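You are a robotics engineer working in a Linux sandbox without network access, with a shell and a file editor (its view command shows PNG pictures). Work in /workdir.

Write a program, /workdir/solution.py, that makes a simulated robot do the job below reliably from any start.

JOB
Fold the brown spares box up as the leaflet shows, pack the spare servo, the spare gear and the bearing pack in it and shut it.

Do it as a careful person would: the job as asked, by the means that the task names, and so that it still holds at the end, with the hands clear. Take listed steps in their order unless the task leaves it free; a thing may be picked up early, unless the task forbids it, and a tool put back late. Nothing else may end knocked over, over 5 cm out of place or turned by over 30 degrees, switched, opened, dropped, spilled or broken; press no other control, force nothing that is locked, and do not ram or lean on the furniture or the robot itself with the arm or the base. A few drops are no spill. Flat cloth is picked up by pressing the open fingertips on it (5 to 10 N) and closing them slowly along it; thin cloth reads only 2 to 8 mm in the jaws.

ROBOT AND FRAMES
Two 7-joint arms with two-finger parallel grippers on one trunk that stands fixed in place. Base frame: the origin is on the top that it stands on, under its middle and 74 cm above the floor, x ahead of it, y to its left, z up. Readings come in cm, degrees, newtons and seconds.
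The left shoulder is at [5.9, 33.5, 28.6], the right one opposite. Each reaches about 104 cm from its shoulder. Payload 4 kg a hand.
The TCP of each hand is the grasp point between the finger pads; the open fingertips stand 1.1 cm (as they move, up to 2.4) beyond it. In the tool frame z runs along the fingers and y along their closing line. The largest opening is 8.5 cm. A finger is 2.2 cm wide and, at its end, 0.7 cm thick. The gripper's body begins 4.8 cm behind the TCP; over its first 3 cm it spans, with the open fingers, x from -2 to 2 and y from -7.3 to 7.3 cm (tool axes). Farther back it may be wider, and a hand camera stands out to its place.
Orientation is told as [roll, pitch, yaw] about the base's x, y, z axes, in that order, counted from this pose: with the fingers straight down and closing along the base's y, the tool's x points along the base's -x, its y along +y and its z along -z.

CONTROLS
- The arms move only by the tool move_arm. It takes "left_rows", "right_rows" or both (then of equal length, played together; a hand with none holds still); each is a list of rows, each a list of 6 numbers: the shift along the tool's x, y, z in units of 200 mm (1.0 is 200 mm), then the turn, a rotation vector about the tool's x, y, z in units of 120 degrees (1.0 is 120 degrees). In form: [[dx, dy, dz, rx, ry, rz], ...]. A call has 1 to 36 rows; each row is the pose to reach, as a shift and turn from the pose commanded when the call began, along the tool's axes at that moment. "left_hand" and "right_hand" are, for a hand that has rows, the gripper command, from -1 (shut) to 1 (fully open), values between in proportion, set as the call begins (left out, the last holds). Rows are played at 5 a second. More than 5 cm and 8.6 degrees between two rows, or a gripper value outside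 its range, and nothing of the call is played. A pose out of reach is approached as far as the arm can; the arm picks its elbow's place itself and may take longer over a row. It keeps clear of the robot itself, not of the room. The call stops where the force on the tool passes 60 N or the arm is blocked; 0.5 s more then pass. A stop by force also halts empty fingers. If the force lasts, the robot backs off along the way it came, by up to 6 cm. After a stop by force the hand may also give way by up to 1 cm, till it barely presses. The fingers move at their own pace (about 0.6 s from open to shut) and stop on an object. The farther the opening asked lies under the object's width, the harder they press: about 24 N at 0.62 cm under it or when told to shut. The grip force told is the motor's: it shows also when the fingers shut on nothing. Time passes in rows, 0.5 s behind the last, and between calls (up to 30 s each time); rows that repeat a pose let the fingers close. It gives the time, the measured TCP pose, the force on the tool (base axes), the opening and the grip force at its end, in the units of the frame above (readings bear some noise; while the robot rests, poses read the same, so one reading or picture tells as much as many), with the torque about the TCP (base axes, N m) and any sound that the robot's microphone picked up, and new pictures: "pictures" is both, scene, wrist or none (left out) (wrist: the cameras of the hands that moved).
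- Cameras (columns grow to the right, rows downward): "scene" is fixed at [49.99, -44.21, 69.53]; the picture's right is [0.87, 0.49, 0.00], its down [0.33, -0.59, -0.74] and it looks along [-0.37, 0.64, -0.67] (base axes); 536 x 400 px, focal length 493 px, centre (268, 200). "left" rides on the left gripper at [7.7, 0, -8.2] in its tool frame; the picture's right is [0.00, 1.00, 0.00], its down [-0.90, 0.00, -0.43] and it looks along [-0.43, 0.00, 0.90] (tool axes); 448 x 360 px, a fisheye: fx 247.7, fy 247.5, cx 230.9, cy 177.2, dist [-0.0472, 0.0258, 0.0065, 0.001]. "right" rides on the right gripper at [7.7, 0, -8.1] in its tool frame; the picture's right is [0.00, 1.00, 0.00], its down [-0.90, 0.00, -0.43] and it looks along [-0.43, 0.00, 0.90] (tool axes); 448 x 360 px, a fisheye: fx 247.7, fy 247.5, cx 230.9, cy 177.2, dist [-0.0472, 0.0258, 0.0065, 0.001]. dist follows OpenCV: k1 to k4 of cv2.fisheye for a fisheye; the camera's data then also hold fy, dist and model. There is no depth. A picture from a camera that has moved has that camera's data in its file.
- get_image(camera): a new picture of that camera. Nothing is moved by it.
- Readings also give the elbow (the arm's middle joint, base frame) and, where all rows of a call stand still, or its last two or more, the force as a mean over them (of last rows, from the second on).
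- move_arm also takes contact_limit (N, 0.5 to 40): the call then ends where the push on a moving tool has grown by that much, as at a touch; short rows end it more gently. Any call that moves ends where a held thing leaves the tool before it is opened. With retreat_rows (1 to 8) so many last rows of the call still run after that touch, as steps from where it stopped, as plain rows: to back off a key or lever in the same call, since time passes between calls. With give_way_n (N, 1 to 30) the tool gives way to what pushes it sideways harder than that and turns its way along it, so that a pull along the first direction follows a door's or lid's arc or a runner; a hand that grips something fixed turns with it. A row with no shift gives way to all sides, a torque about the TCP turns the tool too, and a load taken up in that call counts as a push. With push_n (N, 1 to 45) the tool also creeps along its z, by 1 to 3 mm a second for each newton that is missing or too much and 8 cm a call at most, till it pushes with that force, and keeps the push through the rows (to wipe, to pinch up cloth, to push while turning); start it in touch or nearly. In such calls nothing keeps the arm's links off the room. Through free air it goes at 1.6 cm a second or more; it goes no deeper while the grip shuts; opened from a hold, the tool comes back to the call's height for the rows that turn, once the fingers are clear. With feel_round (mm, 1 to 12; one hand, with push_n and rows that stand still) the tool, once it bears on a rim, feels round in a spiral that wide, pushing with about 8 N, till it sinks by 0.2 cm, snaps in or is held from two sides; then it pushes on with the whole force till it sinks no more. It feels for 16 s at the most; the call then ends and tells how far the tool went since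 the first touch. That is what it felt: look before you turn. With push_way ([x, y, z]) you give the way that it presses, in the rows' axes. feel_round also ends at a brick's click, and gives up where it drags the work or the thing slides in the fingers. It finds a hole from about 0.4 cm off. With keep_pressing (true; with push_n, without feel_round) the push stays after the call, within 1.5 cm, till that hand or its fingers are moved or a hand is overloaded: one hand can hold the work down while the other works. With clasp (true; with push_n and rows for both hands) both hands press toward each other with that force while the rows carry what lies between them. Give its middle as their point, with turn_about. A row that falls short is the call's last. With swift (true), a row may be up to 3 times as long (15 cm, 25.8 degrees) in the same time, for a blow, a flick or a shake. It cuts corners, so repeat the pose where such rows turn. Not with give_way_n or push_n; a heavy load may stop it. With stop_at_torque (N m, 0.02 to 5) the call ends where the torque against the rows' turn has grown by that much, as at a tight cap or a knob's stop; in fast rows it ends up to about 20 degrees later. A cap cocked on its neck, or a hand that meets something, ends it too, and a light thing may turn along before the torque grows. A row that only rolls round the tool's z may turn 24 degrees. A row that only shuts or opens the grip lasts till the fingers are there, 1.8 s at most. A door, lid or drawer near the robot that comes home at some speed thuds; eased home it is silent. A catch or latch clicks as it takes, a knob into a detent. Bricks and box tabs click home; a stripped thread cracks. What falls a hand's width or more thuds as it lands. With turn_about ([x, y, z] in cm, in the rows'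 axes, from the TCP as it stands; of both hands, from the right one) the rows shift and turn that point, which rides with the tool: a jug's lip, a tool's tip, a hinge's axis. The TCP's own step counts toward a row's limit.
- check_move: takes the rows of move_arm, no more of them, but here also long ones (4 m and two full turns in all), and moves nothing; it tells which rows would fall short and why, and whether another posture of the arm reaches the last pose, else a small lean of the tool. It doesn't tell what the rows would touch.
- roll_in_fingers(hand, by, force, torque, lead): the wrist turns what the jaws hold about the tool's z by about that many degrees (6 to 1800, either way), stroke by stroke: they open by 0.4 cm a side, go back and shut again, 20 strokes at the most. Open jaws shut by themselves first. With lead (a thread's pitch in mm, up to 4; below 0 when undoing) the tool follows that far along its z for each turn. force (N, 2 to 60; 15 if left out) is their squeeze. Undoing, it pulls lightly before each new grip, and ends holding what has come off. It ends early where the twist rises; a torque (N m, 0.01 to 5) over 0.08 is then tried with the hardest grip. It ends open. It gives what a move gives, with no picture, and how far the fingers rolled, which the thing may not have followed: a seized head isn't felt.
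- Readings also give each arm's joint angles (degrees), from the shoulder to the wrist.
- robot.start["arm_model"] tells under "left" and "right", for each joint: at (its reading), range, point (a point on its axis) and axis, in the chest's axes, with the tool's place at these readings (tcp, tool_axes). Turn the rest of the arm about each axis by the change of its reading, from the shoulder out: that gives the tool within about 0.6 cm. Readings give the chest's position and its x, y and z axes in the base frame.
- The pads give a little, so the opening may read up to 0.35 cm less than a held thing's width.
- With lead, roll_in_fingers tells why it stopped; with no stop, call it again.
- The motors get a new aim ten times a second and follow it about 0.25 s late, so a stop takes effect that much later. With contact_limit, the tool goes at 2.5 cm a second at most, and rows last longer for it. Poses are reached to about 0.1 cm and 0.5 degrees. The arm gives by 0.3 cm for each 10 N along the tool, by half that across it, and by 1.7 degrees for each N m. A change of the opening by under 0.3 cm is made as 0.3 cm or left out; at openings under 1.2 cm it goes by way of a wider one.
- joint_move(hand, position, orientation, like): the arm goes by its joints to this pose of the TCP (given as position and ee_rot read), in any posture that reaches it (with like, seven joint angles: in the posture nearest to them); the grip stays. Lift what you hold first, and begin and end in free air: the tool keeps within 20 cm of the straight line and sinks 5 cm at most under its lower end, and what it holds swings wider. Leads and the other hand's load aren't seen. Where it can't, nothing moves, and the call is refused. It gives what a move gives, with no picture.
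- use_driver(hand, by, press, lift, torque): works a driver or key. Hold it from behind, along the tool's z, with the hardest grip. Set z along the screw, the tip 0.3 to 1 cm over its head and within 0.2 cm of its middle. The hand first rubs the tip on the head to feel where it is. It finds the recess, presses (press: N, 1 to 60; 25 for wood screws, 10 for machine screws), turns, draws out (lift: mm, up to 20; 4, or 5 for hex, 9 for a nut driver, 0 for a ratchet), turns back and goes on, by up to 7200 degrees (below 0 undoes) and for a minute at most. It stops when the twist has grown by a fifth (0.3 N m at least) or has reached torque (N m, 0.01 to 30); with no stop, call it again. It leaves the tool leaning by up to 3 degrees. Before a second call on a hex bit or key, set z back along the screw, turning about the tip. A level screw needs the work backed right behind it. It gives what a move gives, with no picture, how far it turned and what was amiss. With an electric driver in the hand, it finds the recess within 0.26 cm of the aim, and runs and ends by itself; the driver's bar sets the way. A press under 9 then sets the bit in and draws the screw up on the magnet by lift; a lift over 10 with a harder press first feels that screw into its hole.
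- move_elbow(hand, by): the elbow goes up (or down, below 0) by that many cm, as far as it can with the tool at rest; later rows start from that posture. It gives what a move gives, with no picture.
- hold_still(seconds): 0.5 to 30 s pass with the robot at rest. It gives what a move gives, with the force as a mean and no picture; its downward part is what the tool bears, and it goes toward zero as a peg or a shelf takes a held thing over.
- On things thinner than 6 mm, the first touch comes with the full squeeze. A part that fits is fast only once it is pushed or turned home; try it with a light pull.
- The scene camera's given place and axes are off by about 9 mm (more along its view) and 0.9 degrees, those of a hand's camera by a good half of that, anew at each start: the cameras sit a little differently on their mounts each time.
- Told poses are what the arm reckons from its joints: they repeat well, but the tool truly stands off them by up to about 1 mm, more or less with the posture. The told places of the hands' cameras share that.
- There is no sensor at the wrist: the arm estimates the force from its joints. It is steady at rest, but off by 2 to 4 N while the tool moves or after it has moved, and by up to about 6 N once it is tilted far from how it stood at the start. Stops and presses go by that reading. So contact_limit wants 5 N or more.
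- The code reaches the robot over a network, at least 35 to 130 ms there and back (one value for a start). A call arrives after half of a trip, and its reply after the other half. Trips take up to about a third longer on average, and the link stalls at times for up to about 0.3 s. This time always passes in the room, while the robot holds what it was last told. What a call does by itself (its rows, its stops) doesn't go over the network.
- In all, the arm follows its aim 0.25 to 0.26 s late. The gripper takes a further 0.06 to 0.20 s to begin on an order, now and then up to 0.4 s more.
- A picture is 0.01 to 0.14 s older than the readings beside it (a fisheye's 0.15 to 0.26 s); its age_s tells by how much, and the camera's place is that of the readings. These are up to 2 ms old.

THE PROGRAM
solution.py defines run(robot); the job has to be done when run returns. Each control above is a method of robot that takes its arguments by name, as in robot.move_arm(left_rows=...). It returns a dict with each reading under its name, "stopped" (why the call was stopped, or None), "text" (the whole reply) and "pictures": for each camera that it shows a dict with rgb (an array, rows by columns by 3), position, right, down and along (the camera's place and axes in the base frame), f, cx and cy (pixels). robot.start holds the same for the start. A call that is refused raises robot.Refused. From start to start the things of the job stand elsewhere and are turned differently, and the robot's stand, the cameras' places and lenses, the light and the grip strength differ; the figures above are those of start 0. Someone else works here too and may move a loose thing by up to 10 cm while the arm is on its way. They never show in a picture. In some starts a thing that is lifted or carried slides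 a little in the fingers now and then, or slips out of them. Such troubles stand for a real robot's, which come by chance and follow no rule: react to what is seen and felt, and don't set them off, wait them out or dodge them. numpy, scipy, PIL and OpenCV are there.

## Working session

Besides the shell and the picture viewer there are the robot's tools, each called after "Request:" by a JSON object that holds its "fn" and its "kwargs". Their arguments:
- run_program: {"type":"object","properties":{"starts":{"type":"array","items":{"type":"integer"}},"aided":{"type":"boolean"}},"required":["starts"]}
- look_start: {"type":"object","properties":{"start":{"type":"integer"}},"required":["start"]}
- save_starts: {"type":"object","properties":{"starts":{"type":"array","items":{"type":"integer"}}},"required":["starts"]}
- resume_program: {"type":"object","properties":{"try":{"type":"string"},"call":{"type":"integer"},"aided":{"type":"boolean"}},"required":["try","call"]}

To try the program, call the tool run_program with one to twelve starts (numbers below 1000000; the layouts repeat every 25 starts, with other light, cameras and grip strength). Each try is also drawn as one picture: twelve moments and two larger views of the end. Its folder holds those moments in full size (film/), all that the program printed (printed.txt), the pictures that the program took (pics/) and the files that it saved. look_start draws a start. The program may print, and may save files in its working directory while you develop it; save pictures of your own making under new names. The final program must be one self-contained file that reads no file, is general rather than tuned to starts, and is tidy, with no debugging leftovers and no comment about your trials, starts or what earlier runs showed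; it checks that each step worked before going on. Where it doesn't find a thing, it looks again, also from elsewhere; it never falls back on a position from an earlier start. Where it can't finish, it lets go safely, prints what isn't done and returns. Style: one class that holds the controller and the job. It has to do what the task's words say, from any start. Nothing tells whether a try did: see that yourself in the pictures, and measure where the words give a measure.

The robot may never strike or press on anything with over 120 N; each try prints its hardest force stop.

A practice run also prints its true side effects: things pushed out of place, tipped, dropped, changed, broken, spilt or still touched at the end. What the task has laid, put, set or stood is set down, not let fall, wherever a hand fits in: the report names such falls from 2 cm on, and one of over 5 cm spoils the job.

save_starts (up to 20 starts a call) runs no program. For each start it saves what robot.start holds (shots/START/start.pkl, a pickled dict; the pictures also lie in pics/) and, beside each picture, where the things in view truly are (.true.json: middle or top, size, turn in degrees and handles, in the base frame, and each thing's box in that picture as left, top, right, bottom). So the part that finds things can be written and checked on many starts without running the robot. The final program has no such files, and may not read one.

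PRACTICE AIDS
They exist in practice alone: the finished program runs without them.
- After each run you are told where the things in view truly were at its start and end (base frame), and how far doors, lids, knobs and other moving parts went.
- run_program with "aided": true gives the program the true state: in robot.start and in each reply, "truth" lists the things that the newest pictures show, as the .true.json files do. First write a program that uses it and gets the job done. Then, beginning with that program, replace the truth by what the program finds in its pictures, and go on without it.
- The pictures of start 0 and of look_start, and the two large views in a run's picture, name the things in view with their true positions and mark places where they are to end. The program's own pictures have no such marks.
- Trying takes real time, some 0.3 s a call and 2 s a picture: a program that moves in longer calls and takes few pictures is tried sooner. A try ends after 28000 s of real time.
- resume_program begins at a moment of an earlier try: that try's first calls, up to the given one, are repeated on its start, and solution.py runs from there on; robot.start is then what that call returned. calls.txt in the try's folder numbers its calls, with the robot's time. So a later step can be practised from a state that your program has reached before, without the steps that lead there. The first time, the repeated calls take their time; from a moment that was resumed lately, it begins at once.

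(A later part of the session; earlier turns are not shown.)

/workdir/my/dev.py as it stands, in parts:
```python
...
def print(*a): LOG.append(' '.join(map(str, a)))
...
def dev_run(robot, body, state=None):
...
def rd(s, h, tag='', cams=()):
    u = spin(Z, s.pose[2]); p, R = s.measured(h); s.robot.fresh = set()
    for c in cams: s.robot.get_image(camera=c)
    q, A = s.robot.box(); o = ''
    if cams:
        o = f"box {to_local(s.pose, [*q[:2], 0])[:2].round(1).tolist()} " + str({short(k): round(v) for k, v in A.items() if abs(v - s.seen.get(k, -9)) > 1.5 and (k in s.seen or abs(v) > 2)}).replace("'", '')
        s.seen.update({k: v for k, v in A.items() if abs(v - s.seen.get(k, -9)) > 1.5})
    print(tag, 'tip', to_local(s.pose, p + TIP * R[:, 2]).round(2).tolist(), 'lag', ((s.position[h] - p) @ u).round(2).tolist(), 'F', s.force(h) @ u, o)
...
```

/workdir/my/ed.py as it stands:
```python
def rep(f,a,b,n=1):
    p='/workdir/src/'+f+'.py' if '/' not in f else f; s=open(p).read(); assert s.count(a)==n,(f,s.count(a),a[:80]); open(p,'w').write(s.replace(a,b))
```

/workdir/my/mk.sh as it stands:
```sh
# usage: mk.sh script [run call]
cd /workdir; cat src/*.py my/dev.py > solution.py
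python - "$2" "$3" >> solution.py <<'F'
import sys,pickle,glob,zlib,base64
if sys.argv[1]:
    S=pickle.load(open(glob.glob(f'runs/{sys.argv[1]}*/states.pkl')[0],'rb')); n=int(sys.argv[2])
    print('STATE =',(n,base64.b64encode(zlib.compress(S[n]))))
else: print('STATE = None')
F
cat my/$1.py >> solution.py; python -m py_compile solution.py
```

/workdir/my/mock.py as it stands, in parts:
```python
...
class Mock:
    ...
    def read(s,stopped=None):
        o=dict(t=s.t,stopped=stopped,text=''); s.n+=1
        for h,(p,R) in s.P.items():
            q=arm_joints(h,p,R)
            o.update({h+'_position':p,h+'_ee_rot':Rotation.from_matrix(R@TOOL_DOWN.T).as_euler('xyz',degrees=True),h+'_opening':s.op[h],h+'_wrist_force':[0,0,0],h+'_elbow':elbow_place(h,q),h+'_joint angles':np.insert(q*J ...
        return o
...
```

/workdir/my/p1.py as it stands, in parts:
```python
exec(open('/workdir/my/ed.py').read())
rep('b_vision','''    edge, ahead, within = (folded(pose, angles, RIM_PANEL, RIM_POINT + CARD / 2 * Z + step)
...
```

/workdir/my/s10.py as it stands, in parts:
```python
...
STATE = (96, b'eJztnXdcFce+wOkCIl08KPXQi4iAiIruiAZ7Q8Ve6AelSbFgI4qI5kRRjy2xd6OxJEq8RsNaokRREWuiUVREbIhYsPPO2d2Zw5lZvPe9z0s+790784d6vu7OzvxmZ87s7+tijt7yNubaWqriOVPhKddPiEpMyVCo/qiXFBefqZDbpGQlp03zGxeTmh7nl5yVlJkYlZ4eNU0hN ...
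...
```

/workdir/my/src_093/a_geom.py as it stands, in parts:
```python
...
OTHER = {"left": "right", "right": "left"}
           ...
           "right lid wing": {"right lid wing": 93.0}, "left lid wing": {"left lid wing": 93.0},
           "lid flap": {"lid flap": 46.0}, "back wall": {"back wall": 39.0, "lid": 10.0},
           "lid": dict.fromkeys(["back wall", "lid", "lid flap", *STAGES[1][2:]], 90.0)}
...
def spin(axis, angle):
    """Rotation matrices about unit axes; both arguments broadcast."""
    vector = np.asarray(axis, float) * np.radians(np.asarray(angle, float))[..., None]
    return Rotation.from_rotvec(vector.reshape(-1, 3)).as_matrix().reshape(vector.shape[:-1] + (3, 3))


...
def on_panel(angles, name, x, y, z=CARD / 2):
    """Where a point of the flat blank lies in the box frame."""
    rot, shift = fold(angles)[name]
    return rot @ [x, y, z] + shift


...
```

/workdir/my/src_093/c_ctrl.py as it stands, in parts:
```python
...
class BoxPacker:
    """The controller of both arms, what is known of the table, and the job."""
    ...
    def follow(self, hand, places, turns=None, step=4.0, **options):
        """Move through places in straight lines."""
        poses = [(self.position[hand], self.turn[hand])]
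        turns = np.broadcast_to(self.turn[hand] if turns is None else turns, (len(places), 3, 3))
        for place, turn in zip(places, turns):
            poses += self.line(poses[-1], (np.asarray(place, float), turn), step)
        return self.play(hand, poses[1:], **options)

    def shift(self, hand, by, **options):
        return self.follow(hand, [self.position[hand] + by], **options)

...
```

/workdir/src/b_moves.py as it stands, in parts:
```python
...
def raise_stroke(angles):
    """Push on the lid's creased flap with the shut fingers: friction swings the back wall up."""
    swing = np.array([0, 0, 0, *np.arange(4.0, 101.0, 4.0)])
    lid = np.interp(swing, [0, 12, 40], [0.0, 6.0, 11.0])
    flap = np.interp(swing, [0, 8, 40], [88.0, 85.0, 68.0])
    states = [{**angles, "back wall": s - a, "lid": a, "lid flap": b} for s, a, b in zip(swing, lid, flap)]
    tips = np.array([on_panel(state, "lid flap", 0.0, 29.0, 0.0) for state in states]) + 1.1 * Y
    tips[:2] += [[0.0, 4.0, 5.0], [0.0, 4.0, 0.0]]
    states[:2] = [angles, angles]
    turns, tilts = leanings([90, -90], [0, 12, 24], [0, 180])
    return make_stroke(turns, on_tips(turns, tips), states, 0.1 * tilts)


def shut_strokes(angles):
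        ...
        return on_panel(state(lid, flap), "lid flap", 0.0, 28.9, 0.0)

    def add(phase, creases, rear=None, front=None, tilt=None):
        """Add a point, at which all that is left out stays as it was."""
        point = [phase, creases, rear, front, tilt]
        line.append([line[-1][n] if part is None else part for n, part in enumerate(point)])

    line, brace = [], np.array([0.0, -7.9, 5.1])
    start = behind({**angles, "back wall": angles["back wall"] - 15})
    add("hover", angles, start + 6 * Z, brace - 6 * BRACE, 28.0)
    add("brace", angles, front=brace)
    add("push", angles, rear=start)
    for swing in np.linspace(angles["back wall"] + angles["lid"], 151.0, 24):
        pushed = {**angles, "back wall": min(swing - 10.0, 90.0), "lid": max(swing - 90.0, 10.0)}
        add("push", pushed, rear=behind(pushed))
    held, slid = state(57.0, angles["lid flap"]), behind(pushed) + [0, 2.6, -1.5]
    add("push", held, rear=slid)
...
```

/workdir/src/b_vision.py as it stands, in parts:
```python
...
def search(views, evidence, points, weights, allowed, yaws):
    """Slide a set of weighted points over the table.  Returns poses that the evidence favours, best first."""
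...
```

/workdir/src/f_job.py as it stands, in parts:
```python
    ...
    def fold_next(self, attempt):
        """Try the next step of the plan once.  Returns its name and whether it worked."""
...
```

Request:
{"fn": "run_program", "kwargs": {"starts": [46,49,43,44], "aided": true}}

```text
start 46: the program ran to its end; ended at 1528 s after 891 calls; force stops 0; side effects: none; picture: runs/102_start46/film.png
truly, at the start (base frame, cm): brown spares box middle [19.6, -4.7, 0.2], turned -14.0 degrees; spare servo middle [21.2, -30.4, 1.0], turned 49.0 degrees; brown spares box inside top [19.6, -4.5, 0.3], turned -14.0 degrees; spare gear middle [0.6, -24.8, 1.0], turned 7.0 degrees; bearing pack middle [20.4, 36.5, 1.1], turned 2.0 degrees; brown spares box right lid wing middle [35.0, 12.1, 0.2], turned to 0.0 degrees (shut 90.0, open 0.0); brown spares box right back ear middle [33.7, 2.2, 0.2], turned to 0.0 degrees (shut 90.0, open 0.0); brown spares box right side middle [31.3, -7.5, 0.2], turned to 0.0 degrees (shut 90.0, open 0.0); brown spares box right front ear middle [28.9, -17.5, 0.2], turned to -0.0 degrees (shut 90.0, open 0.0); brown spares box lid middle [24.2, 14.4, 0.2], turned to -0.0 degrees (shut 90.0, open 0.0); brown spares box back wall middle [22.0, 5.1, 0.2], turned to -0.0 degrees (shut 90.0, open 0.0); brown spares box lid flap middle [26.4, 23.2, 0.2], turned to 0.0 degrees (shut 90.0, open 0.0)
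truly, at the end (base frame, cm): 
truly, parts that move: brown spares box right lid wing turns from 90 (shut) to 0 (open) degrees: 0 at the start, 0 to 158.8 on the way, 94.4 at the end; brown spares box right back ear turns from 90 (shut) to 0 (open) degrees: 0 at the start, -13.3 to 158 on the way, 89.6 at the end; brown spares box right side turns from 90 (shut) to 0 (open) degrees: 0 at the start, 0 to 140.9 on the way, 89.6 at the end; brown spares box right front ear turns from 90 (shut) to 0 (open) degrees: -0 at the start, -13.4 to 164 on the way, 89.6 at the end; brown spares box lid turns from 90 (shut) to 0 (open) degrees: -0 at the start, -0.4 to 94.6 on the way, 94.6 at the end; brown spares box back wall turns from 90 (shut) to 0 (open) degrees: -0 at the start, -0.5 to 90.6 on the way, 87.5 at the end; brown spares box lid flap turns from 90 (shut) to 0 (open) degrees: 0 at the start, 0 to 104.7 on the way, 84.9 at the end; brown spares box left lid wing turns from 90 (shut) to 0 (open) degrees: 0 at the start, 0 to 162.9 on the way, 96.8 at the end
FINISHED

start 49: the program ran to its end; ended at 1450 s after 870 calls; force stops 0; side effects: none; picture: runs/102_start49/film.png
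truly, at the start (base frame, cm): brown spares box middle [21.9, -30.2, 0.2], turned 3.0 degrees; spare servo middle [31.6, -60.2, 1.0], turned 152.0 degrees; brown spares box inside top [21.9, -30.0, 0.3], turned 3.0 degrees; spare gear middle [13.2, -70.6, 1.0], turned -74.0 degrees; bearing pack middle [6.4, 11.5, 1.1], turned 105.0 degrees; brown spares box right lid wing middle [32.0, -9.8, 0.2], turned to 0.0 degrees (shut 90.0, open 0.0); brown spares box lid flap middle [20.6, -1.5, 0.2], turned to 0.0 degrees (shut 90.0, open 0.0); brown spares box right back ear middle [33.5, -19.6, 0.2], turned to 0.0 degrees (shut 90.0, open 0.0); brown spares box lid middle [21.0, -10.6, 0.2], turned to 0.0 degrees (shut 90.0, open 0.0); brown spares box back wall middle [21.5, -20.1, 0.2], turned to -0.0 degrees (shut 90.0, open 0.0); brown spares box right front ear middle [34.5, -39.9, 0.2], turned to -0.0 degrees (shut 90.0, open 0.0); brown spares box right side middle [34.0, -29.6, 0.2], turned to 0.0 degrees (shut 90.0, open 0.0); brown spares box inner wall middle [22.7, -45.7, 0.2], turned to 0.0 degrees (shut 90.0, open 0.0); brown spares box left lid wing middle [10.0, -10.8, 0.2], turned to 0.0 degrees (shut 90.0, open 0.0); brown spares box wall top middle [22.5, -43.0, 0.2], turned to -0.0 degrees (shut 90.0, open 0.0); brown spares box front wall middle [22.4, -40.3, 0.2], turned to -0.0 degrees (shut 90.0, open 0.0)
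truly, at the end (base frame, cm): 
truly, parts that move: brown spares box right lid wing turns from 90 (shut) to 0 (open) degrees: 0 at the start, 0 to 159 on the way, 94.5 at the end; brown spares box lid flap turns from 90 (shut) to 0 (open) degrees: 0 at the start, 0 to 97.7 on the way, 84.6 at the end; brown spares box right back ear turns from 90 (shut) to 0 (open) degrees: 0 at the start, -17.5 to 158.5 on the way, 89.6 at the end; brown spares box lid turns from 90 (shut) to 0 (open) degrees: 0 at the start, -0.5 to 94.7 on the way, 94.7 at the end; brown spares box back wall turns from 90 (shut) to 0 (open) degrees: -0 at the start, -0.3 to 90.6 on the way, 87.5 at the end; brown spares box right front ear turns from 90 (shut) to 0 (open) degrees: -0 at the start, -17.6 to 158.9 on the way, 89.6 at the end; brown spares box right side turns from 90 (shut) to 0 (open) degrees: 0 at the start, 0 to 142.3 on the way, 89.6 at the end; brown spares box inner wall turns from 90 (shut) to 0 (open) degrees: 0 at the start, 0 to 125.3 on the way, 94.5 at the end
FINISHED

start 43: the program ran to its end; ended at 1522 s after 900 calls; force stops 0; side effects: none; picture: runs/102_start43/film.png
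truly, at the start (base frame, cm): brown spares box middle [17.4, -12.8, 0.2], turned 167.0 degrees; spare servo middle [9.2, 10.8, 1.0], turned 89.0 degrees; brown spares box inside top [17.4, -12.9, 0.3], turned 167.0 degrees; spare gear middle [14.6, 21.1, 1.0], turned 44.0 degrees; bearing pack middle [18.1, -49.3, 1.1], turned -10.0 degrees; brown spares box left front ear middle [31.5, -5.5, 0.2], turned to -0.0 degrees (shut 90.0, open 0.0); brown spares box inner wall middle [20.9, 2.3, 0.2], turned to 0.0 degrees (shut 90.0, open 0.0); brown spares box left side middle [29.2, -15.5, 0.2], turned to 0.0 degrees (shut 90.0, open 0.0); brown spares box wall top middle [20.3, -0.3, 0.2], turned to -0.0 degrees (shut 90.0, open 0.0); box leaflet middle [44.4, -25.4, 13.3], turned -98.0 degrees; brown spares box front wall middle [19.7, -2.9, 0.2], turned to -0.0 degrees (shut 90.0, open 0.0); brown spares box left back ear middle [26.9, -25.2, 0.2], turned to 0.0 degrees (shut 90.0, open 0.0); brown spares box right front ear middle [8.0, -0.1, 0.2], turned to -0.0 degrees (shut 90.0, open 0.0); brown spares box back wall middle [15.2, -22.6, 0.2], turned to -0.0 degrees (shut 90.0, open 0.0); brown spares box right side middle [5.7, -10.0, 0.2], turned to 0.0 degrees (shut 90.0, open 0.0); brown spares box left lid wing middle [23.7, -34.7, 0.2], turned to 0.0 degrees (shut 90.0, open 0.0)
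truly, at the end (base frame, cm): brown spares box middle [35.3, 27.0, 0.2], turned -179.0 degrees; brown spares box inside top [35.3, 26.8, 0.3], turned -179.0 degrees; box leaflet middle [44.4, -25.4, 13.3], turned -98.0 degrees
truly, parts that move: brown spares box left front ear turns from 90 (shut) to 0 (open) degrees: -0 at the start, -12.9 to 157.5 on the way, 89.6 at the end; brown spares box inner wall turns from 90 (shut) to 0 (open) degrees: 0 at the start, -2.4 to 125.6 on the way, 99.9 at the end; brown spares box left side turns from 90 (shut) to 0 (open) degrees: 0 at the start, 0 to 140.7 on the way, 89.7 at the end; brown spares box wall top turns from 90 (shut) to 0 (open) degrees: -0 at the start, -0 to 81.7 on the way, 79.2 at the end; brown spares box front wall turns from 90 (shut) to 0 (open) degrees: -0 at the start, -0.2 to 91.4 on the way, 89.5 at the end; brown spares box left back ear turns from 90 (shut) to 0 (open) degrees: 0 at the start, -12.9 to 155.3 on the way, 89.4 at the end; brown spares box right front ear turns from 90 (shut) to 0 (open) degrees: -0 at the start, -7.4 to 158.9 on the way, 89.6 at the end; brown spares box back wall turns from 90 (shut) to 0 (open) degrees: -0 at the start, -0.2 to 90.6 on the way, 87.5 at the end
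FINISHED

start 44: the program ran to its end; ended at 1598 s after 941 calls; force stops 0; side effects: none; picture: runs/102_start44/film.png
truly, at the start (base frame, cm): brown spares box middle [12.1, 14.6, 0.2], turned -4.0 degrees; spare servo middle [23.1, -25.3, 1.0], turned -91.0 degrees; brown spares box inside top [12.1, 14.8, 0.3], turned -4.0 degrees; spare gear middle [16.0, -18.2, 1.0], turned 5.0 degrees; bearing pack middle [30.1, 54.3, 1.1], turned -180.0 degrees; brown spares box right front ear middle [23.5, 3.6, 0.2], turned to -0.0 degrees (shut 90.0, open 0.0); brown spares box right side middle [24.1, 13.8, 0.2], turned to 0.0 degrees (shut 90.0, open 0.0); brown spares box right back ear middle [24.8, 23.8, 0.2], turned to 0.0 degrees (shut 90.0, open 0.0); brown spares box front wall middle [11.5, 4.5, 0.2], turned to -0.0 degrees (shut 90.0, open 0.0); brown spares box wall top middle [11.3, 1.8, 0.2], turned to -0.0 degrees (shut 90.0, open 0.0); brown spares box inner wall middle [11.1, -0.9, 0.2], turned to 0.0 degrees (shut 90.0, open 0.0); brown spares box back wall middle [12.7, 24.6, 0.2], turned to -0.0 degrees (shut 90.0, open 0.0); brown spares box right lid wing middle [24.4, 33.8, 0.2], turned to 0.0 degrees (shut 90.0, open 0.0); brown spares box lid flap middle [13.9, 43.3, 0.2], turned to 0.0 degrees (shut 90.0, open 0.0); brown spares box left front ear middle [-0.6, 5.1, 0.2], turned to -0.0 degrees (shut 90.0, open 0.0)
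truly, at the end (base frame, cm): brown spares box inside top [29.1, -14.4, 0.3], turned -3.0 degrees
truly, parts that move: brown spares box right front ear turns from 90 (shut) to 0 (open) degrees: -0 at the start, -14.9 to 164 on the way, 89.6 at the end; brown spares box right side turns from 90 (shut) to 0 (open) degrees: 0 at the start, 0 to 141.7 on the way, 89.6 at the end; brown spares box right back ear turns from 90 (shut) to 0 (open) degrees: 0 at the start, -14.8 to 157.3 on the way, 89.6 at the end; brown spares box front wall turns from 90 (shut) to 0 (open) degrees: -0 at the start, -0.6 to 91.2 on the way, 89.5 at the end; brown spares box wall top turns from 90 (shut) to 0 (open) degrees: -0 at the start, -1.1 to 83.9 on the way, 81.3 at the end; brown spares box inner wall turns from 90 (shut) to 0 (open) degrees: 0 at the start, 0 to 125.5 on the way, 97.9 at the end; brown spares box back wall turns from 90 (shut) to 0 (open) degrees: -0 at the start, -0.2 to 90.6 on the way, 87.5 at the end; brown spares box right lid wing turns from 90 (shut) to 0 (open) degrees: 0 at the start, 0 to 160.6 on the way, 95.4 at the end
FINISHED
```

```bash
cd /workdir; for d in runs/102*; do echo "### $d"; python - $d/log.txt <<'E'
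import sys,re
L=open(sys.argv[1]).read().split('\n'); out=[]
for i,l in enumerate(L):
    if l.startswith('=='): name=''.join(w[0] for w in l.split()[2:-1]); cur=[]
    if 'NOTE close' in l:
        k=i+1
        while not L[k].startswith('  look'): k+=1
        j=i-1
        while not L[j].startswith('  look'): j-=1
        f=lambda s:' '.join(f'{a}{b}/{c}' for a,b,c in re.findall(r"'(\w+)': \((-?\d+), (-?\d+)\)",s))
        e=lambda s:re.search(r'err (\[.*?\])',s).group(1)
        print(name,l.count("'")//2,f(L[j]),'->',f(L[k]),e(L[k]))
    elif any(k in l for k in('STOP','FAILED','unwind','unlikely','took','calibrate','seek','nudge','hover','moved')): print('   ',l[:130])
E
done
```

```text
### runs/102_start43
ls 3 ls82/84 -> ls84/84 [-0.09, -0.03, -0.61]
rs 3 rs81/82 -> rs84/82 [-0.18, -0.02, 0.05]
lbe 3 lbe94/92 -> lbe94/92 [-0.14, -0.07, -0.15]
lfe 3 lfe96/94 -> lfe94/94 [-0.07, 0.12, -0.1]
rbe 3 rbe97/93 -> rbe94/93 [-0.13, -0.19, 0.2]
rfe 3 rfe90/93 -> rfe88/93 [-0.24, -0.07, 0.08]
iw 3 iw71/66 -> iw71/66 [-0.1, -0.07, -0.24]
fw 3 iw41/30 fw44/50 -> iw35/30 fw49/50 [-0.16, -0.1, -0.01]
wt 3 ls91/89 fw87/90 rs88/89 -> ls90/89 fw90/90 rs89/89 [-0.03, -0.0, -0.18]
lf 3 wt90/81 lf42/43 -> wt90/81 lf43/43 [-0.01, -0.1, -0.37]
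rlw 3 wt90/81 rlw88/95 -> wt90/81 rlw118/95 [-0.05, -0.09, -0.67]
llw 3 wt90/81 llw99/95 rlw118/95 -> wt90/81 llw97/95 rlw118/95 [0.09, -0.11, -0.76]
bw 3 wt90/81 bw34/39 rlw118/95 lid7/0 -> wt90/81 bw29/39 rlw118/95 lid15/0 [-0.03, 0.08, -0.32]
      NOTE look took 8 calls
l 3 iw90/100 wt90/79 bw88/88 rlw118/94 lid88/94 -> iw90/100 wt90/79 bw88/88 rlw118/94 lid88/94 [-0.01, 0.01, 0.24]
### runs/102_start44
rs 3 rs86/84 -> rs83/84 [0.1, 0.06, 0.2]
ls 3 ls83/82 -> ls82/82 [0.12, 0.1, -0.61]
rfe 3 rfe98/98 -> rfe100/98 [0.18, -0.02, -0.81]
rbe 3 rbe92/94 -> rbe92/94 [0.2, -0.04, -0.22]
lbe 3 lbe92/91 -> lbe92/91 [-0.2, 0.04, -0.25]
lfe 3 lfe94/94 -> lfe96/94 [-0.08, -0.03, 0.47]
iw 3 iw70/68 -> iw71/68 [-0.02, 0.06, -0.38]
fw 3 fw48/49 iw37/35 -> fw48/49 iw38/35 [0.01, 0.04, 0.27]
wt 3 rs88/89 fw92/89 ls89/89 -> rs90/89 fw93/89 ls88/89 [0.17, -0.13, -0.16]
rlw 3 rlw36/96 -> rlw102/96 [0.14, 0.06, 0.2]
rlw 3 rlw102/96 -> rlw100/96 [0.14, 0.06, 0.19]
lf 3 lf45/46 -> lf44/46 [0.17, 0.06, 0.44]
llw 3 llw101/95 -> llw95/95 [0.25, 0.06, 0.38]
bw 3 bw3/12 lid9/-2 -> bw5/12 lid8/-2 [0.24, -0.15, 0.29]
      FAILED back wall
bw 3 bw24/44 lid24/0 -> bw35/44 lid12/0 [0.24, -0.21, 0.52]
bw 3 bw35/44 lid12/0 -> bw35/44 lid12/0 [0.21, -0.22, 0.51]
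l 3 bw88/88 lid89/94 -> bw85/88 lid89/94 [0.22, -0.21, 0.46]
### runs/102_start46
rs 3 rs84/84 -> rs85/84 [0.15, 0.0, 0.16]
ls 3 ls82/82 -> ls81/82 [0.07, 0.11, -0.22]
rfe 3 rfe96/98 -> rfe98/98 [0.17, -0.07, -0.42]
rbe 3 rbe94/95 -> rbe94/95 [0.31, 0.01, 0.06]
lbe 3 lbe92/92 -> lbe92/92 [0.05, 0.09, 0.76]
lfe 3 lfe96/92 -> lfe96/92 [0.14, 0.15, 0.58]
iw 3 iw71/68 -> iw69/68 [-0.19, -0.04, -0.72]
fw 3 fw50/50 iw36/34 -> fw48/50 iw40/34 [-0.24, 0.15, 0.33]
      NOTE look took 9 calls
wt 3 rs86/89 ls86/89 fw93/89 -> rs87/89 ls88/89 fw91/89 [0.2, 0.19, -0.31]
lf 3 lf46/44 -> lf46/44 [0.03, -0.04, 0.65]
llw 3 llw102/98 -> llw104/98 [0.23, 0.02, 0.42]
rlw 3 rlw94/95 -> rlw96/95 [0.05, 0.15, 0.23]
bw 3 lid10/0 bw30/37 lf46/55 -> lid11/0 bw30/37 lf46/55 [0.19, 0.23, 0.05]
        809 STOP stopped in row 7 (left hand): the held thing left the tool; the commanded pose is now the measured one
l 3 lid87/95 bw89/88 -> lid89/95 bw87/88 [0.18, 0.15, 0.2]
### runs/102_start49
rs 3 rs79/85 -> rs84/85 [0.03, 0.03, -0.0]
ls 3 ls82/83 -> ls83/83 [0.01, -0.11, -0.75]
rbe 3 rbe94/93 -> rbe94/93 [-0.13, -0.01, -0.01]
rfe 3 rfe96/93 -> rfe96/93 [-0.07, -0.08, 0.33]
lbe 3 lbe94/92 -> lbe92/92 [-0.36, 0.02, -0.75]
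lfe 3 lfe94/94 -> lfe94/94 [0.04, 0.11, 0.79]
iw 3 iw71/69 -> iw70/69 [-0.14, 0.02, -0.52]
fw 3 iw36/34 fw50/50 -> iw35/34 fw50/50 [-0.18, -0.01, -0.54]
wt 3 rs89/89 fw84/89 ls88/89 -> rs90/89 fw90/89 ls88/89 [-0.15, -0.03, -0.34]
llw 3 llw36/98 -> llw120/98 [-0.04, 0.0, 0.19]
llw 3 llw120/98 -> llw120/98 [-0.05, 0.0, 0.17]
lf 3 lf43/45 llw120/98 -> lf45/45 llw120/98 [0.0, -0.04, -0.04]
rlw 3 rlw97/95 llw120/98 -> rlw96/95 llw120/98 [-0.07, -0.08, 0.56]
bw 3 lid6/0 bw35/40 -> lid11/0 bw32/40 llw120/97 [-0.17, 0.02, -0.49]
l 3 lid89/95 bw89/88 llw120/96 -> lid88/95 bw88/88 llw120/96 [-0.12, 0.03, 0.16]
```

```bash
cd /workdir && grep -A12 "back wall t" runs/102_start44/log.txt | cut -c1-150 | head -32;  grep -A8 "back wall t" runs/093_start45/log.txt | cut -c1-150 | head -14; cat my/x5.py; for d in runs/098* runs/093* runs/102*; do grep -A3 "back wall t" $d/log.txt | grep -E "by " | cut -c1-100; done
```

```text
== 721 back wall t=1220
  by left x -0.0 -1.0 0.0 z 0.0 0.0 -1.0 hold -2.0 -1.0 2.9 z -0.4 0.4 -0.8
  hold [-0.01, -0.02] [-0.2 -2.1 37.2] 
  look 747 [ 29.1 -14.4  -3. ] err [0.31, -0.12, 0.58]  {'bw': (3, 12), 'lid': (9, -2)}
  NOTE close ['right', 'right', 'scene']
  look 758 [ 29.1 -14.4  -3. ] err [0.24, -0.15, 0.29]  {'bw': (5, 12), 'lid': (8, -2)}
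  FAILED back wall
== 758 back wall t=1287
  look 767 [ 29.1 -14.4  -3. ] err [0.41, -0.08, 0.4]  {'lid': (8, -2)}
  by left x -0.0 -1.0 0.0 z -0.2 0.0 -1.0 hold 1.0 -1.0 2.9 z -0.4 0.4 -0.8
  hold [0.0, -0.03] [-1.4 -3.6 38.3] 
  look 784 [ 29.1 -14.3  -3. ] err [0.27, -0.22, 0.77]  {'bw': (24, 44), 'lid': (24, 0)}
  NOTE close ['right', 'right', 'scene']
  look 797 [ 29.1 -14.3  -3. ] err [0.24, -0.21, 0.52]  {'bw': (35, 44), 'lid': (12, 0)}
  NOTE close ['right', 'right', 'scene']
  look 810 [ 29.1 -14.3  -3. ] err [0.21, -0.22, 0.51]  {'bw': (35, 44), 'lid': (12, 0)}
== 810 pack spare servo
  carry 836 spare servo [  2. -14.  59.] -> [ 24.3 -15.7 117.8] True ([24.6, -15.9, 1.3], 0)
== 836 pack spare gear
  carry 860 spare gear [-10. -38.   0.] -> [ 29.  -11.4   0. ] True ([29.3, -11.3, 1.3], 0)
== 593 back wall t=1036
  by right x -0.0 -1.0 0.0 z 0.0 0.0 -1.0 hold -2.0 -1.0 2.9 z -0.4 0.4 -0.8
  hold [0.03, 0.01] [ 2.1 -3.2 37.8] 
  look 620 [ 36.6  33.2 163. ] err [0.22, -0.03, -0.25]  {'bw': (-7, 9), 'lf': (43, 55), 'lid': (20, -2)}
  FAILED back wall
== 620 back wall t=1094
  by right x -0.0 -1.0 0.0 z 0.0 0.0 -1.0 hold -2.0 -1.0 2.9 z -0.4 0.4 -0.8
  hold [0.03, -0.01] [ 2.4 -2.8 39.1] 
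  look 647 [ 36.7  33.2 163. ] err [0.09, -0.19, 0.0]  {'bw': (34, 39), 'lf': (43, 55), 'lid': (8, 0)}
  tow 665 [ 37.  33. 163.] -> [ 36.6  32.9 177.2] goal [ 37.  33. 177.]
== 665 pack spare servo
  carry 688 spare servo [  54.    6. -119.] -> [  41.3   33.9 -144.5] True ([41.6, 34.3, 1.3], 0)
== 688 pack spare gear
  carry 707 spare gear [ 26. -50.   0.] -> [ 18.4 -50.    0. ] True ([18.4, -50.1, 1.0], 0)
def body(b): print(b.fold_next(0))
def run(robot): dev_run(robot, body, STATE)
  by left x -0.0 -1.0 0.0 z -0.2 0.0 -1.0 hold 1.0 -1.0 2.9 z -0.4 0.4 -0.8
  by right x 0.0 1.0 0.0 z 0.0 0.0 -1.0 hold 2.0 -1.0 2.9 z 0.4 0.4 -0.8
  by left x -0.0 -1.0 0.0 z 0.0 0.0 -1.0 hold -2.0 -1.0 2.9 z -0.4 0.4 -0.8
  by left x 0.0 1.0 0.0 z 0.0 0.0 -1.0 hold 1.0 -1.0 2.9 z -0.4 0.4 -0.8
  by left x -0.0 -1.0 0.0 z 0.0 0.0 -1.0 hold -2.0 -1.0 2.9 z -0.4 0.4 -0.8
  by right x 0.0 1.0 0.0 z 0.0 0.0 -1.0 hold -2.0 -1.0 2.9 z -0.4 0.4 -0.8
  by left x 0.0 1.0 0.0 z 0.0 0.0 -1.0 hold 2.0 -1.0 2.9 z 0.4 0.4 -0.8
  by left x -0.0 -1.0 0.0 z -0.2 0.0 -1.0 hold 1.0 -1.0 2.9 z -0.4 0.4 -0.8
  by right x 0.0 1.0 0.0 z 0.0 0.0 -1.0 hold 2.0 -1.0 2.9 z 0.4 0.4 -0.8
  by right x -0.0 -1.0 0.0 z 0.0 0.0 -1.0 hold -2.0 -1.0 2.9 z -0.4 0.4 -0.8
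  by left x -0.0 -1.0 0.0 z 0.0 0.0 -1.0 hold -2.0 -1.0 2.9 z -0.4 0.4 -0.8
  by right x -0.0 -1.0 0.0 z 0.0 0.0 -1.0 hold -2.0 -1.0 2.9 z -0.4 0.4 -0.8
  by right x -0.0 -1.0 0.0 z 0.0 0.0 -1.0 hold -2.0 -1.0 2.9 z -0.4 0.4 -0.8
  by right x -0.0 -1.0 0.0 z 0.0 0.0 -1.0 hold -2.0 -1.0 2.9 z -0.4 0.4 -0.8
  by left x -0.0 -1.0 0.0 z 0.0 0.0 -1.0 hold -2.0 -1.0 2.9 z -0.4 0.4 -0.8
  by left x -0.0 -1.0 0.0 z -0.2 0.0 -1.0 hold 1.0 -1.0 2.9 z -0.4 0.4 -0.8
  by right x -0.0 -1.0 0.0 z 0.0 0.0 -1.0 hold 2.0 -1.0 2.9 z 0.4 0.4 -0.8
  by right x -0.0 -1.0 0.0 z 0.0 0.0 -1.0 hold 2.0 -1.0 2.9 z 0.4 0.4 -0.8
```

```bash
cd /workdir && cat > my/y4.py <<'E'
def rbw(s, hand, places):
    s.seen = {}
    rd(s, hand, 'start', ['scene'])
    s.follow(hand, places[1:3], step=1.0); rd(s, hand, 'in', ['scene', OTHER[hand]])
    for j in range(3, len(places), 2):
        s.follow(hand, places[j:j + 2]); st = s.steps['back wall'].work.states[min(j + 1, len(places) - 1)]
        rd(s, hand, f"{st['back wall']:.0f}+{st['lid']:.0f},{st['lid flap']:.0f}", ['scene', OTHER[hand]])
    s.follow(hand, places[:12:-1]); s.shift(hand, spin(Z, s.pose[2]) @ [0.0, 3.0, 3.0])
    return True
BoxPacker.raise_back_wall = rbw
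def body(b): print(b.fold_next(0))
def run(robot):
    dev_run(robot, body, STATE); _print(*[l[:150] for l in LOG], sep='\n')
E
sh my/mk.sh y4 102_start44 721
```

```text
(no output)
```

Request:
{"fn": "resume_program", "kwargs": {"try": "102_start44", "call": 721, "aided": true}}

```text
start 44: the program ran to its end; ended at 1282 s after 77 calls; force stops 0; side effects: none; picture: runs/103_start44/film.png
truly, at the start (base frame, cm): brown spares box middle [12.1, 14.6, 0.2], turned -4.0 degrees; spare servo middle [23.1, -25.3, 1.0], turned -91.0 degrees; brown spares box inside top [12.1, 14.8, 0.3], turned -4.0 degrees; spare gear middle [16.0, -18.2, 1.0], turned 5.0 degrees; bearing pack middle [30.1, 54.3, 1.1], turned -180.0 degrees; brown spares box right front ear middle [23.5, 3.6, 0.2], turned to -0.0 degrees (shut 90.0, open 0.0); brown spares box right side middle [24.1, 13.8, 0.2], turned to 0.0 degrees (shut 90.0, open 0.0); brown spares box right back ear middle [24.8, 23.8, 0.2], turned to 0.0 degrees (shut 90.0, open 0.0); brown spares box front wall middle [11.5, 4.5, 0.2], turned to -0.0 degrees (shut 90.0, open 0.0); brown spares box wall top middle [11.3, 1.8, 0.2], turned to -0.0 degrees (shut 90.0, open 0.0); brown spares box inner wall middle [11.1, -0.9, 0.2], turned to 0.0 degrees (shut 90.0, open 0.0); brown spares box back wall middle [12.7, 24.6, 0.2], turned to -0.0 degrees (shut 90.0, open 0.0); brown spares box right lid wing middle [24.4, 33.8, 0.2], turned to 0.0 degrees (shut 90.0, open 0.0); brown spares box lid flap middle [13.9, 43.3, 0.2], turned to 0.0 degrees (shut 90.0, open 0.0); brown spares box left front ear middle [-0.6, 5.1, 0.2], turned to -0.0 degrees (shut 90.0, open 0.0)
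truly, at the end (base frame, cm): brown spares box middle [29.1, -14.4, 0.2], turned -3.0 degrees; spare servo middle [1.9, -14.5, 1.0], turned -121.0 degrees; brown spares box inside top [29.1, -14.2, 0.3], turned -3.0 degrees; spare gear middle [-10.1, -38.1, 1.0], turned -175.0 degrees; bearing pack middle [30.1, 54.3, 1.1], turned -180.0 degrees; brown spares box left back ear middle [22.5, -6.7, 2.6], turned to 90.7 degrees (shut 90.0, open 0.0); brown spares box back wall middle [29.6, -4.3, 0.5], turned to 8.0 degrees (shut 90.0, open 0.0); brown spares box right back ear middle [36.5, -7.6, 2.6], turned to 93.5 degrees (shut 90.0, open 0.0); brown spares box left lid wing middle [21.1, 5.7, 3.4], turned to 94.8 degrees (shut 90.0, open 0.0); brown spares box left side middle [19.4, -13.9, 2.6], turned to 88.8 degrees (shut 90.0, open 0.0); brown spares box lid middle [30.1, 5.2, 1.5], turned to -2.4 degrees (shut 90.0, open 0.0); brown spares box wall top middle [28.8, -21.7, 5.0], turned to 83.0 degrees (shut 90.0, open 0.0); brown spares box right lid wing middle [39.1, 4.8, 3.4], turned to 96.2 degrees (shut 90.0, open 0.0); brown spares box right side middle [38.8, -14.9, 2.6], turned to 88.8 degrees (shut 90.0, open 0.0); brown spares box lid flap middle [30.5, 13.3, 3.9], turned to 52.9 degrees (shut 90.0, open 0.0); brown spares box inner wall middle [28.8, -21.3, 2.7], turned to 96.0 degrees (shut 90.0, open 0.0)
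truly, parts that move: brown spares box right front ear turns from 90 (shut) to 0 (open) degrees: -0 at the start, -14.9 to 164 on the way, 89.6 at the end; brown spares box right side turns from 90 (shut) to 0 (open) degrees: 0 at the start, 0 to 141.7 on the way, 88.8 at the end; brown spares box right back ear turns from 90 (shut) to 0 (open) degrees: 0 at the start, -14.8 to 157.3 on the way, 93.5 at the end; brown spares box front wall turns from 90 (shut) to 0 (open) degrees: -0 at the start, -0.6 to 91.2 on the way, 89.4 at the end; brown spares box wall top turns from 90 (shut) to 0 (open) degrees: -0 at the start, -1.1 to 83.9 on the way, 83 at the end; brown spares box inner wall turns from 90 (shut) to 0 (open) degrees: 0 at the start, 0 to 125.5 on the way, 96 at the end; brown spares box back wall turns from 90 (shut) to 0 (open) degrees: -0 at the start, -0.2 to 37.6 on the way, 8 at the end; brown spares box right lid wing turns from 90 (shut) to 0 (open) degrees: 0 at the start, 0 to 160.6 on the way, 96.2 at the end
FINISHED
== 721 back wall t=1220
  look 9 [ 29.1 -14.4  -3. ] err [0.37, 0.06, 0.53]  {}
  by left x -0.0 -1.0 0.0 z 0.0 0.0 -1.0 hold -2.0 -1.0 2.9 z -0.4 0.4 -0.8
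  hold [-0.01, -0.0] [ 0.6 -2.5 37.2] 
start tip [0.09, 32.16, 7.39] lag [-0.08, -0.04, -0.04] F [ 1.1 -1.7 -0.7] box [-0.4, -0.1] {llw: 95, lf: 46, lbe: 91, ls: 89, rlw: 96, rbe: 94, wt: 8
in tip [0.05, 28.11, 2.39] lag [-0.04, 0.0, -0.04] F [-0.4  0.4  0.6] box [-0.4, -0.1] {lf: 87, rfe: 90}
4+4,85 tip [0.04, 27.83, 4.75] lag [-0.04, -0.06, -0.06] F [-0.8 -0.1 -0.4] box [-0.4, -0.1] {lf: 80, lid: 5, bw: 4}
9+7,81 tip [0.04, 27.24, 7.14] lag [-0.03, -0.08, -0.05] F [ 0.7  0.3 -1.4] box [-0.4, -0.1] {lf: 74, lid: 8, bw: 8}
16+8,76 tip [0.09, 26.32, 9.54] lag [-0.08, -0.11, -0.05] F [ 2.1  1.6 -1.6] box [-0.4, -0.1] {lf: 70, lid: 12, bw: 13}
22+10,72 tip [0.01, 25.04, 11.83] lag [-0.01, -0.09, -0.07] F [ 0.8  0.7 -0.4] box [-0.4, -0.1] {lid: 14, bw: 17}
29+11,68 tip [0.05, 23.45, 13.91] lag [-0.05, -0.05, -0.07] F [-0.1 -0.4 -0.2] box [-0.4, -0.1] {bw: 23}
37+11,68 tip [0.03, 21.44, 15.84] lag [-0.02, -0.09, -0.1] F [1.7 0.3 0.2] box [-0.4, -0.1] {lf: 74, bw: 30}
45+11,68 tip [-0.03, 19.13, 17.41] lag [0.03, -0.08, -0.06] F [-0.4  0.4  0.5] box [-0.4, -0.1] {lf: 76, bw: 38}
53+11,68 tip [-0.01, 16.62, 18.62] lag [0.01, -0.06, -0.01] F [ 0.4 -0.5 -0.8] box [-0.4, -0.1] {lf: 53, lid: -2, bw: 8}
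61+11,68 tip [0.04, 13.98, 19.57] lag [-0.03, -0.06, -0.05] F [ 0.5 -1.8 -0.9] box [-0.4, -0.1] {}
69+11,68 tip [0.01, 11.25, 20.12] lag [-0.01, -0.08, -0.07] F [ 0.9 -0.9 -0.5] box [-0.4, -0.1] {}
77+11,68 tip [0.04, 8.38, 20.23] lag [-0.03, -0.01, -0.04] F [ 0.8 -0.7  0.6] box [-0.4, -0.1] {}
85+11,68 tip [0.04, 5.62, 19.93] lag [-0.04, -0.03, 0.02] F [-0.4 -0.3  0.6] box [-0.4, -0.1] {}
89+11,68 tip [0.0, 4.32, 19.72] lag [0.0, -0.1, -0.04] F [ 0.  -1.   0.7] box [-0.4, -0.1] {}
  look 66 [ 29.1 -14.4  -3. ] err [0.32, -0.12, 0.53]  {'lid': (8, -2), 'bw': (0, 8)}
  NOTE close ['right', 'right', 'scene']
  look 77 [ 29.1 -14.4  -3. ] err [0.23, -0.16, 0.22]  {'lid': (6, -2), 'bw': (2, 8)}
  FAILED back wall
('back wall', False)
FINISHED
t=1282 calls=77 real=48
```

```bash
cd /workdir && python - <<'E'
exec(open('/workdir/my/ed.py').read())
rep('b_moves','on_panel(state, "lid flap", 0.0, 29.0, 0.0) for state in states','on_panel(state, "lid flap", 0.0, 28.4, 0.0) for state in states')
rep('b_moves','lid = np.interp(swing, [0, 12, 40], [0.0, 6.0, 11.0])','lid = np.interp(swing, [0, 12, 40], [0.0, 7.0, 14.0])')
E
sh my/mk.sh y4 102_start44 721
```

```text
(no output)
```

Request:
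{"fn": "resume_program", "kwargs": {"try": "102_start44", "call": 721, "aided": true}}

```text
start 44: the program ran to its end; ended at 1267 s after 66 calls; force stops 0; side effects: none; picture: runs/104_start44/film.png
truly, at the start (base frame, cm): brown spares box middle [12.1, 14.6, 0.2], turned -4.0 degrees; spare servo middle [23.1, -25.3, 1.0], turned -91.0 degrees; brown spares box inside top [12.1, 14.8, 0.3], turned -4.0 degrees; spare gear middle [16.0, -18.2, 1.0], turned 5.0 degrees; bearing pack middle [30.1, 54.3, 1.1], turned -180.0 degrees; brown spares box right front ear middle [23.5, 3.6, 0.2], turned to -0.0 degrees (shut 90.0, open 0.0); brown spares box right side middle [24.1, 13.8, 0.2], turned to 0.0 degrees (shut 90.0, open 0.0); brown spares box right back ear middle [24.8, 23.8, 0.2], turned to 0.0 degrees (shut 90.0, open 0.0); brown spares box front wall middle [11.5, 4.5, 0.2], turned to -0.0 degrees (shut 90.0, open 0.0); brown spares box wall top middle [11.3, 1.8, 0.2], turned to -0.0 degrees (shut 90.0, open 0.0); brown spares box inner wall middle [11.1, -0.9, 0.2], turned to 0.0 degrees (shut 90.0, open 0.0); brown spares box back wall middle [12.7, 24.6, 0.2], turned to -0.0 degrees (shut 90.0, open 0.0); brown spares box right lid wing middle [24.4, 33.8, 0.2], turned to 0.0 degrees (shut 90.0, open 0.0); brown spares box lid flap middle [13.9, 43.3, 0.2], turned to 0.0 degrees (shut 90.0, open 0.0); brown spares box left front ear middle [-0.6, 5.1, 0.2], turned to -0.0 degrees (shut 90.0, open 0.0)
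truly, at the end (base frame, cm): brown spares box middle [29.1, -14.4, 0.2], turned -3.0 degrees; spare servo middle [1.9, -14.5, 1.0], turned -121.0 degrees; brown spares box inside top [29.1, -14.2, 0.3], turned -3.0 degrees; bearing pack middle [30.1, 54.3, 1.1], turned -180.0 degrees; brown spares box wall top middle [28.8, -21.7, 5.0], turned to 83.0 degrees (shut 90.0, open 0.0); brown spares box inner wall middle [28.8, -21.3, 2.7], turned to 96.0 degrees (shut 90.0, open 0.0); brown spares box front wall middle [28.7, -22.1, 2.6], turned to 89.4 degrees (shut 90.0, open 0.0); brown spares box left side middle [19.4, -13.9, 2.6], turned to 88.8 degrees (shut 90.0, open 0.0); brown spares box left back ear middle [22.5, -6.7, 2.6], turned to 90.7 degrees (shut 90.0, open 0.0); brown spares box right side middle [38.8, -14.9, 2.6], turned to 88.8 degrees (shut 90.0, open 0.0); brown spares box back wall middle [29.6, -4.7, 1.5], turned to 33.4 degrees (shut 90.0, open 0.0); brown spares box right back ear middle [36.5, -7.6, 2.6], turned to 93.5 degrees (shut 90.0, open 0.0); brown spares box lid flap middle [30.3, 9.3, 12.7], turned to 53.0 degrees (shut 90.0, open 0.0); brown spares box lid middle [30.0, 3.2, 6.8], turned to 0.2 degrees (shut 90.0, open 0.0); brown spares box left lid wing middle [20.9, 2.9, 8.4], turned to 94.8 degrees (shut 90.0, open 0.0); brown spares box right lid wing middle [39.0, 2.0, 8.4], turned to 96.2 degrees (shut 90.0, open 0.0)
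truly, parts that move: brown spares box right front ear turns from 90 (shut) to 0 (open) degrees: -0 at the start, -0 to 89.6 on the way, 89.6 at the end; brown spares box right side turns from 90 (shut) to 0 (open) degrees: 0 at the start, 0 to 88.8 on the way, 88.8 at the end; brown spares box right back ear turns from 90 (shut) to 0 (open) degrees: 0 at the start, 0 to 93.6 on the way, 93.5 at the end; brown spares box front wall turns from 90 (shut) to 0 (open) degrees: -0 at the start, -0 to 89.4 on the way, 89.4 at the end; brown spares box wall top turns from 90 (shut) to 0 (open) degrees: -0 at the start, -0 to 83.1 on the way, 83 at the end; brown spares box inner wall turns from 90 (shut) to 0 (open) degrees: 0 at the start, 0 to 96 on the way, 96 at the end; brown spares box back wall turns from 90 (shut) to 0 (open) degrees: -0 at the start, -0 to 85 on the way, 33.4 at the end; brown spares box right lid wing turns from 90 (shut) to 0 (open) degrees: 0 at the start, 0 to 96.3 on the way, 96.2 at the end
FINISHED
== 721 back wall t=1220
  look 9 [ 29.1 -14.4  -3. ] err [0.35, 0.06, 0.51]  {}
  by left x -0.0 -1.0 0.0 z 0.0 0.0 -1.0 hold -2.0 -1.0 2.9 z -0.4 0.4 -0.8
  hold [0.03, -0.04] [ 1.2 -2.1 39.8] 
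start tip [-0.05, 32.15, 6.78] lag [0.01, -0.02, -0.03] F [ 0.6 -1.2 -0.9] box [-0.4, -0.0] {llw: 95, lf: 46, lbe: 91, ls: 89, rlw: 96, rbe: 94, wt: 8
in tip [-0.09, 28.12, 1.74] lag [0.07, -0.02, 0.01] F [-0.5  0.6  0. ] box [-0.4, -0.0] {lf: 87, rfe: 90}
3+5,85 tip [-0.08, 27.84, 4.07] lag [0.07, -0.03, -0.03] F [ 1.5 -0.1 -0.8] box [-0.4, -0.0] {lf: 81, lid: 4, bw: 4}
8+8,81 tip [-0.15, 27.34, 6.38] lag [0.13, -0.09, 0.0] F [-0.1  0.8 -0.7] box [-0.4, -0.0] {lf: 74, lid: 8, bw: 8}
14+10,76 tip [-0.02, 26.43, 8.8] lag [0.01, -0.07, -0.05] F [ 0.4  1.2 -1. ] box [-0.4, -0.0] {lf: 69, lid: 12, bw: 13}
20+12,72 tip [-0.05, 25.22, 11.02] lag [0.04, -0.05, -0.04] F [ 1.8  0.1 -0.1] box [-0.4, -0.0] {lf: 66, lid: 14, bw: 18}
26+14,68 tip [-0.06, 23.73, 13.1] lag [0.04, -0.03, -0.05] F [0.  0.  0.6] box [-0.4, -0.0] {bw: 25}
34+14,68 tip [-0.04, 21.79, 15.09] lag [0.03, -0.03, -0.09] F [1.7 0.4 0.7] box [-0.4, -0.0] {bw: 32}
42+14,68 tip [-0.06, 19.61, 16.71] lag [0.05, -0.05, -0.04] F [-0.5  0.5  1.2] box [-0.4, -0.0] {lf: 69, bw: 40}
50+14,68 tip [-0.06, 17.23, 18.09] lag [0.05, -0.07, -0.08] F [0.5 1.2 0.5] box [-0.4, -0.0] {bw: 48}
58+14,68 tip [-0.07, 14.61, 19.08] lag [0.06, -0.02, -0.07] F [ 0.1 -0.5  1.7] box [-0.4, -0.0] {bw: 56}
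66+14,68 tip [-0.07, 11.95, 19.76] lag [0.06, -0.03, -0.12] F [-0.6  0.3  1.6] box [-0.4, -0.0] {bw: 64}
74+14,68 tip [-0.07, 9.18, 19.97] lag [0.06, -0.01, -0.08] F [0.2 0.8 2.3] box [-0.4, -0.0] {lf: 71, bw: 72}
82+14,68 tip [-0.08, 6.47, 19.89] lag [0.06, -0.05, -0.14] F [-0.4 -0.   2. ] box [-0.4, -0.0] {bw: 81}
86+14,68 tip [-0.1, 5.05, 19.66] lag [0.09, -0.0, -0.12] F [ 1.  -0.8  2.6] box [-0.4, -0.0] {bw: 85}
  look 66 [ 29.1 -14.4  -3. ] err [0.28, -0.07, 0.63]  {'lid': (10, 0), 'bw': (26, 33)}
('back wall', True)
FINISHED
t=1267 calls=66 real=45
```

```bash
cd /workdir && python - <<'E'
exec(open('/workdir/my/ed.py').read())
rep('b_moves','swing = np.array([0, 0, 0, *np.arange(4.0, 101.0, 4.0)])','swing = np.array([0, 0, 0, *np.arange(4.0, 105.0, 4.0)])')
rep('b_moves','angles["back wall"] - 15})','angles["back wall"] - 17})')
rep('a_geom','"back wall": {"back wall": 39.0, "lid": 10.0}','"back wall": {"back wall": 39.0, "lid": 0.0}')
E
grep -n '"lid": -10' src/a_geom.py; python my/mock.py 11 2>&1 | tail -5 | cut -c1-200
```

```text
110:          "lid flap": {"lid flap": 28.0}, "back wall": {"back wall": 25.0, "lid": -10.0}, "lid": {"back wall": 80.0, "lid": 82.0}}
                 ~~~~~~~~~~~~~~~^^^^^^^^^^^^^^^
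  File "solution.py", line 2082, in check_step
    self.look(name, likely, shots)
    ~~~~~~~~~^^^^^^^^^^^^^^^^^^^^^
TypeError: B.look() takes from 1 to 3 positional arguments but 4 were given
```

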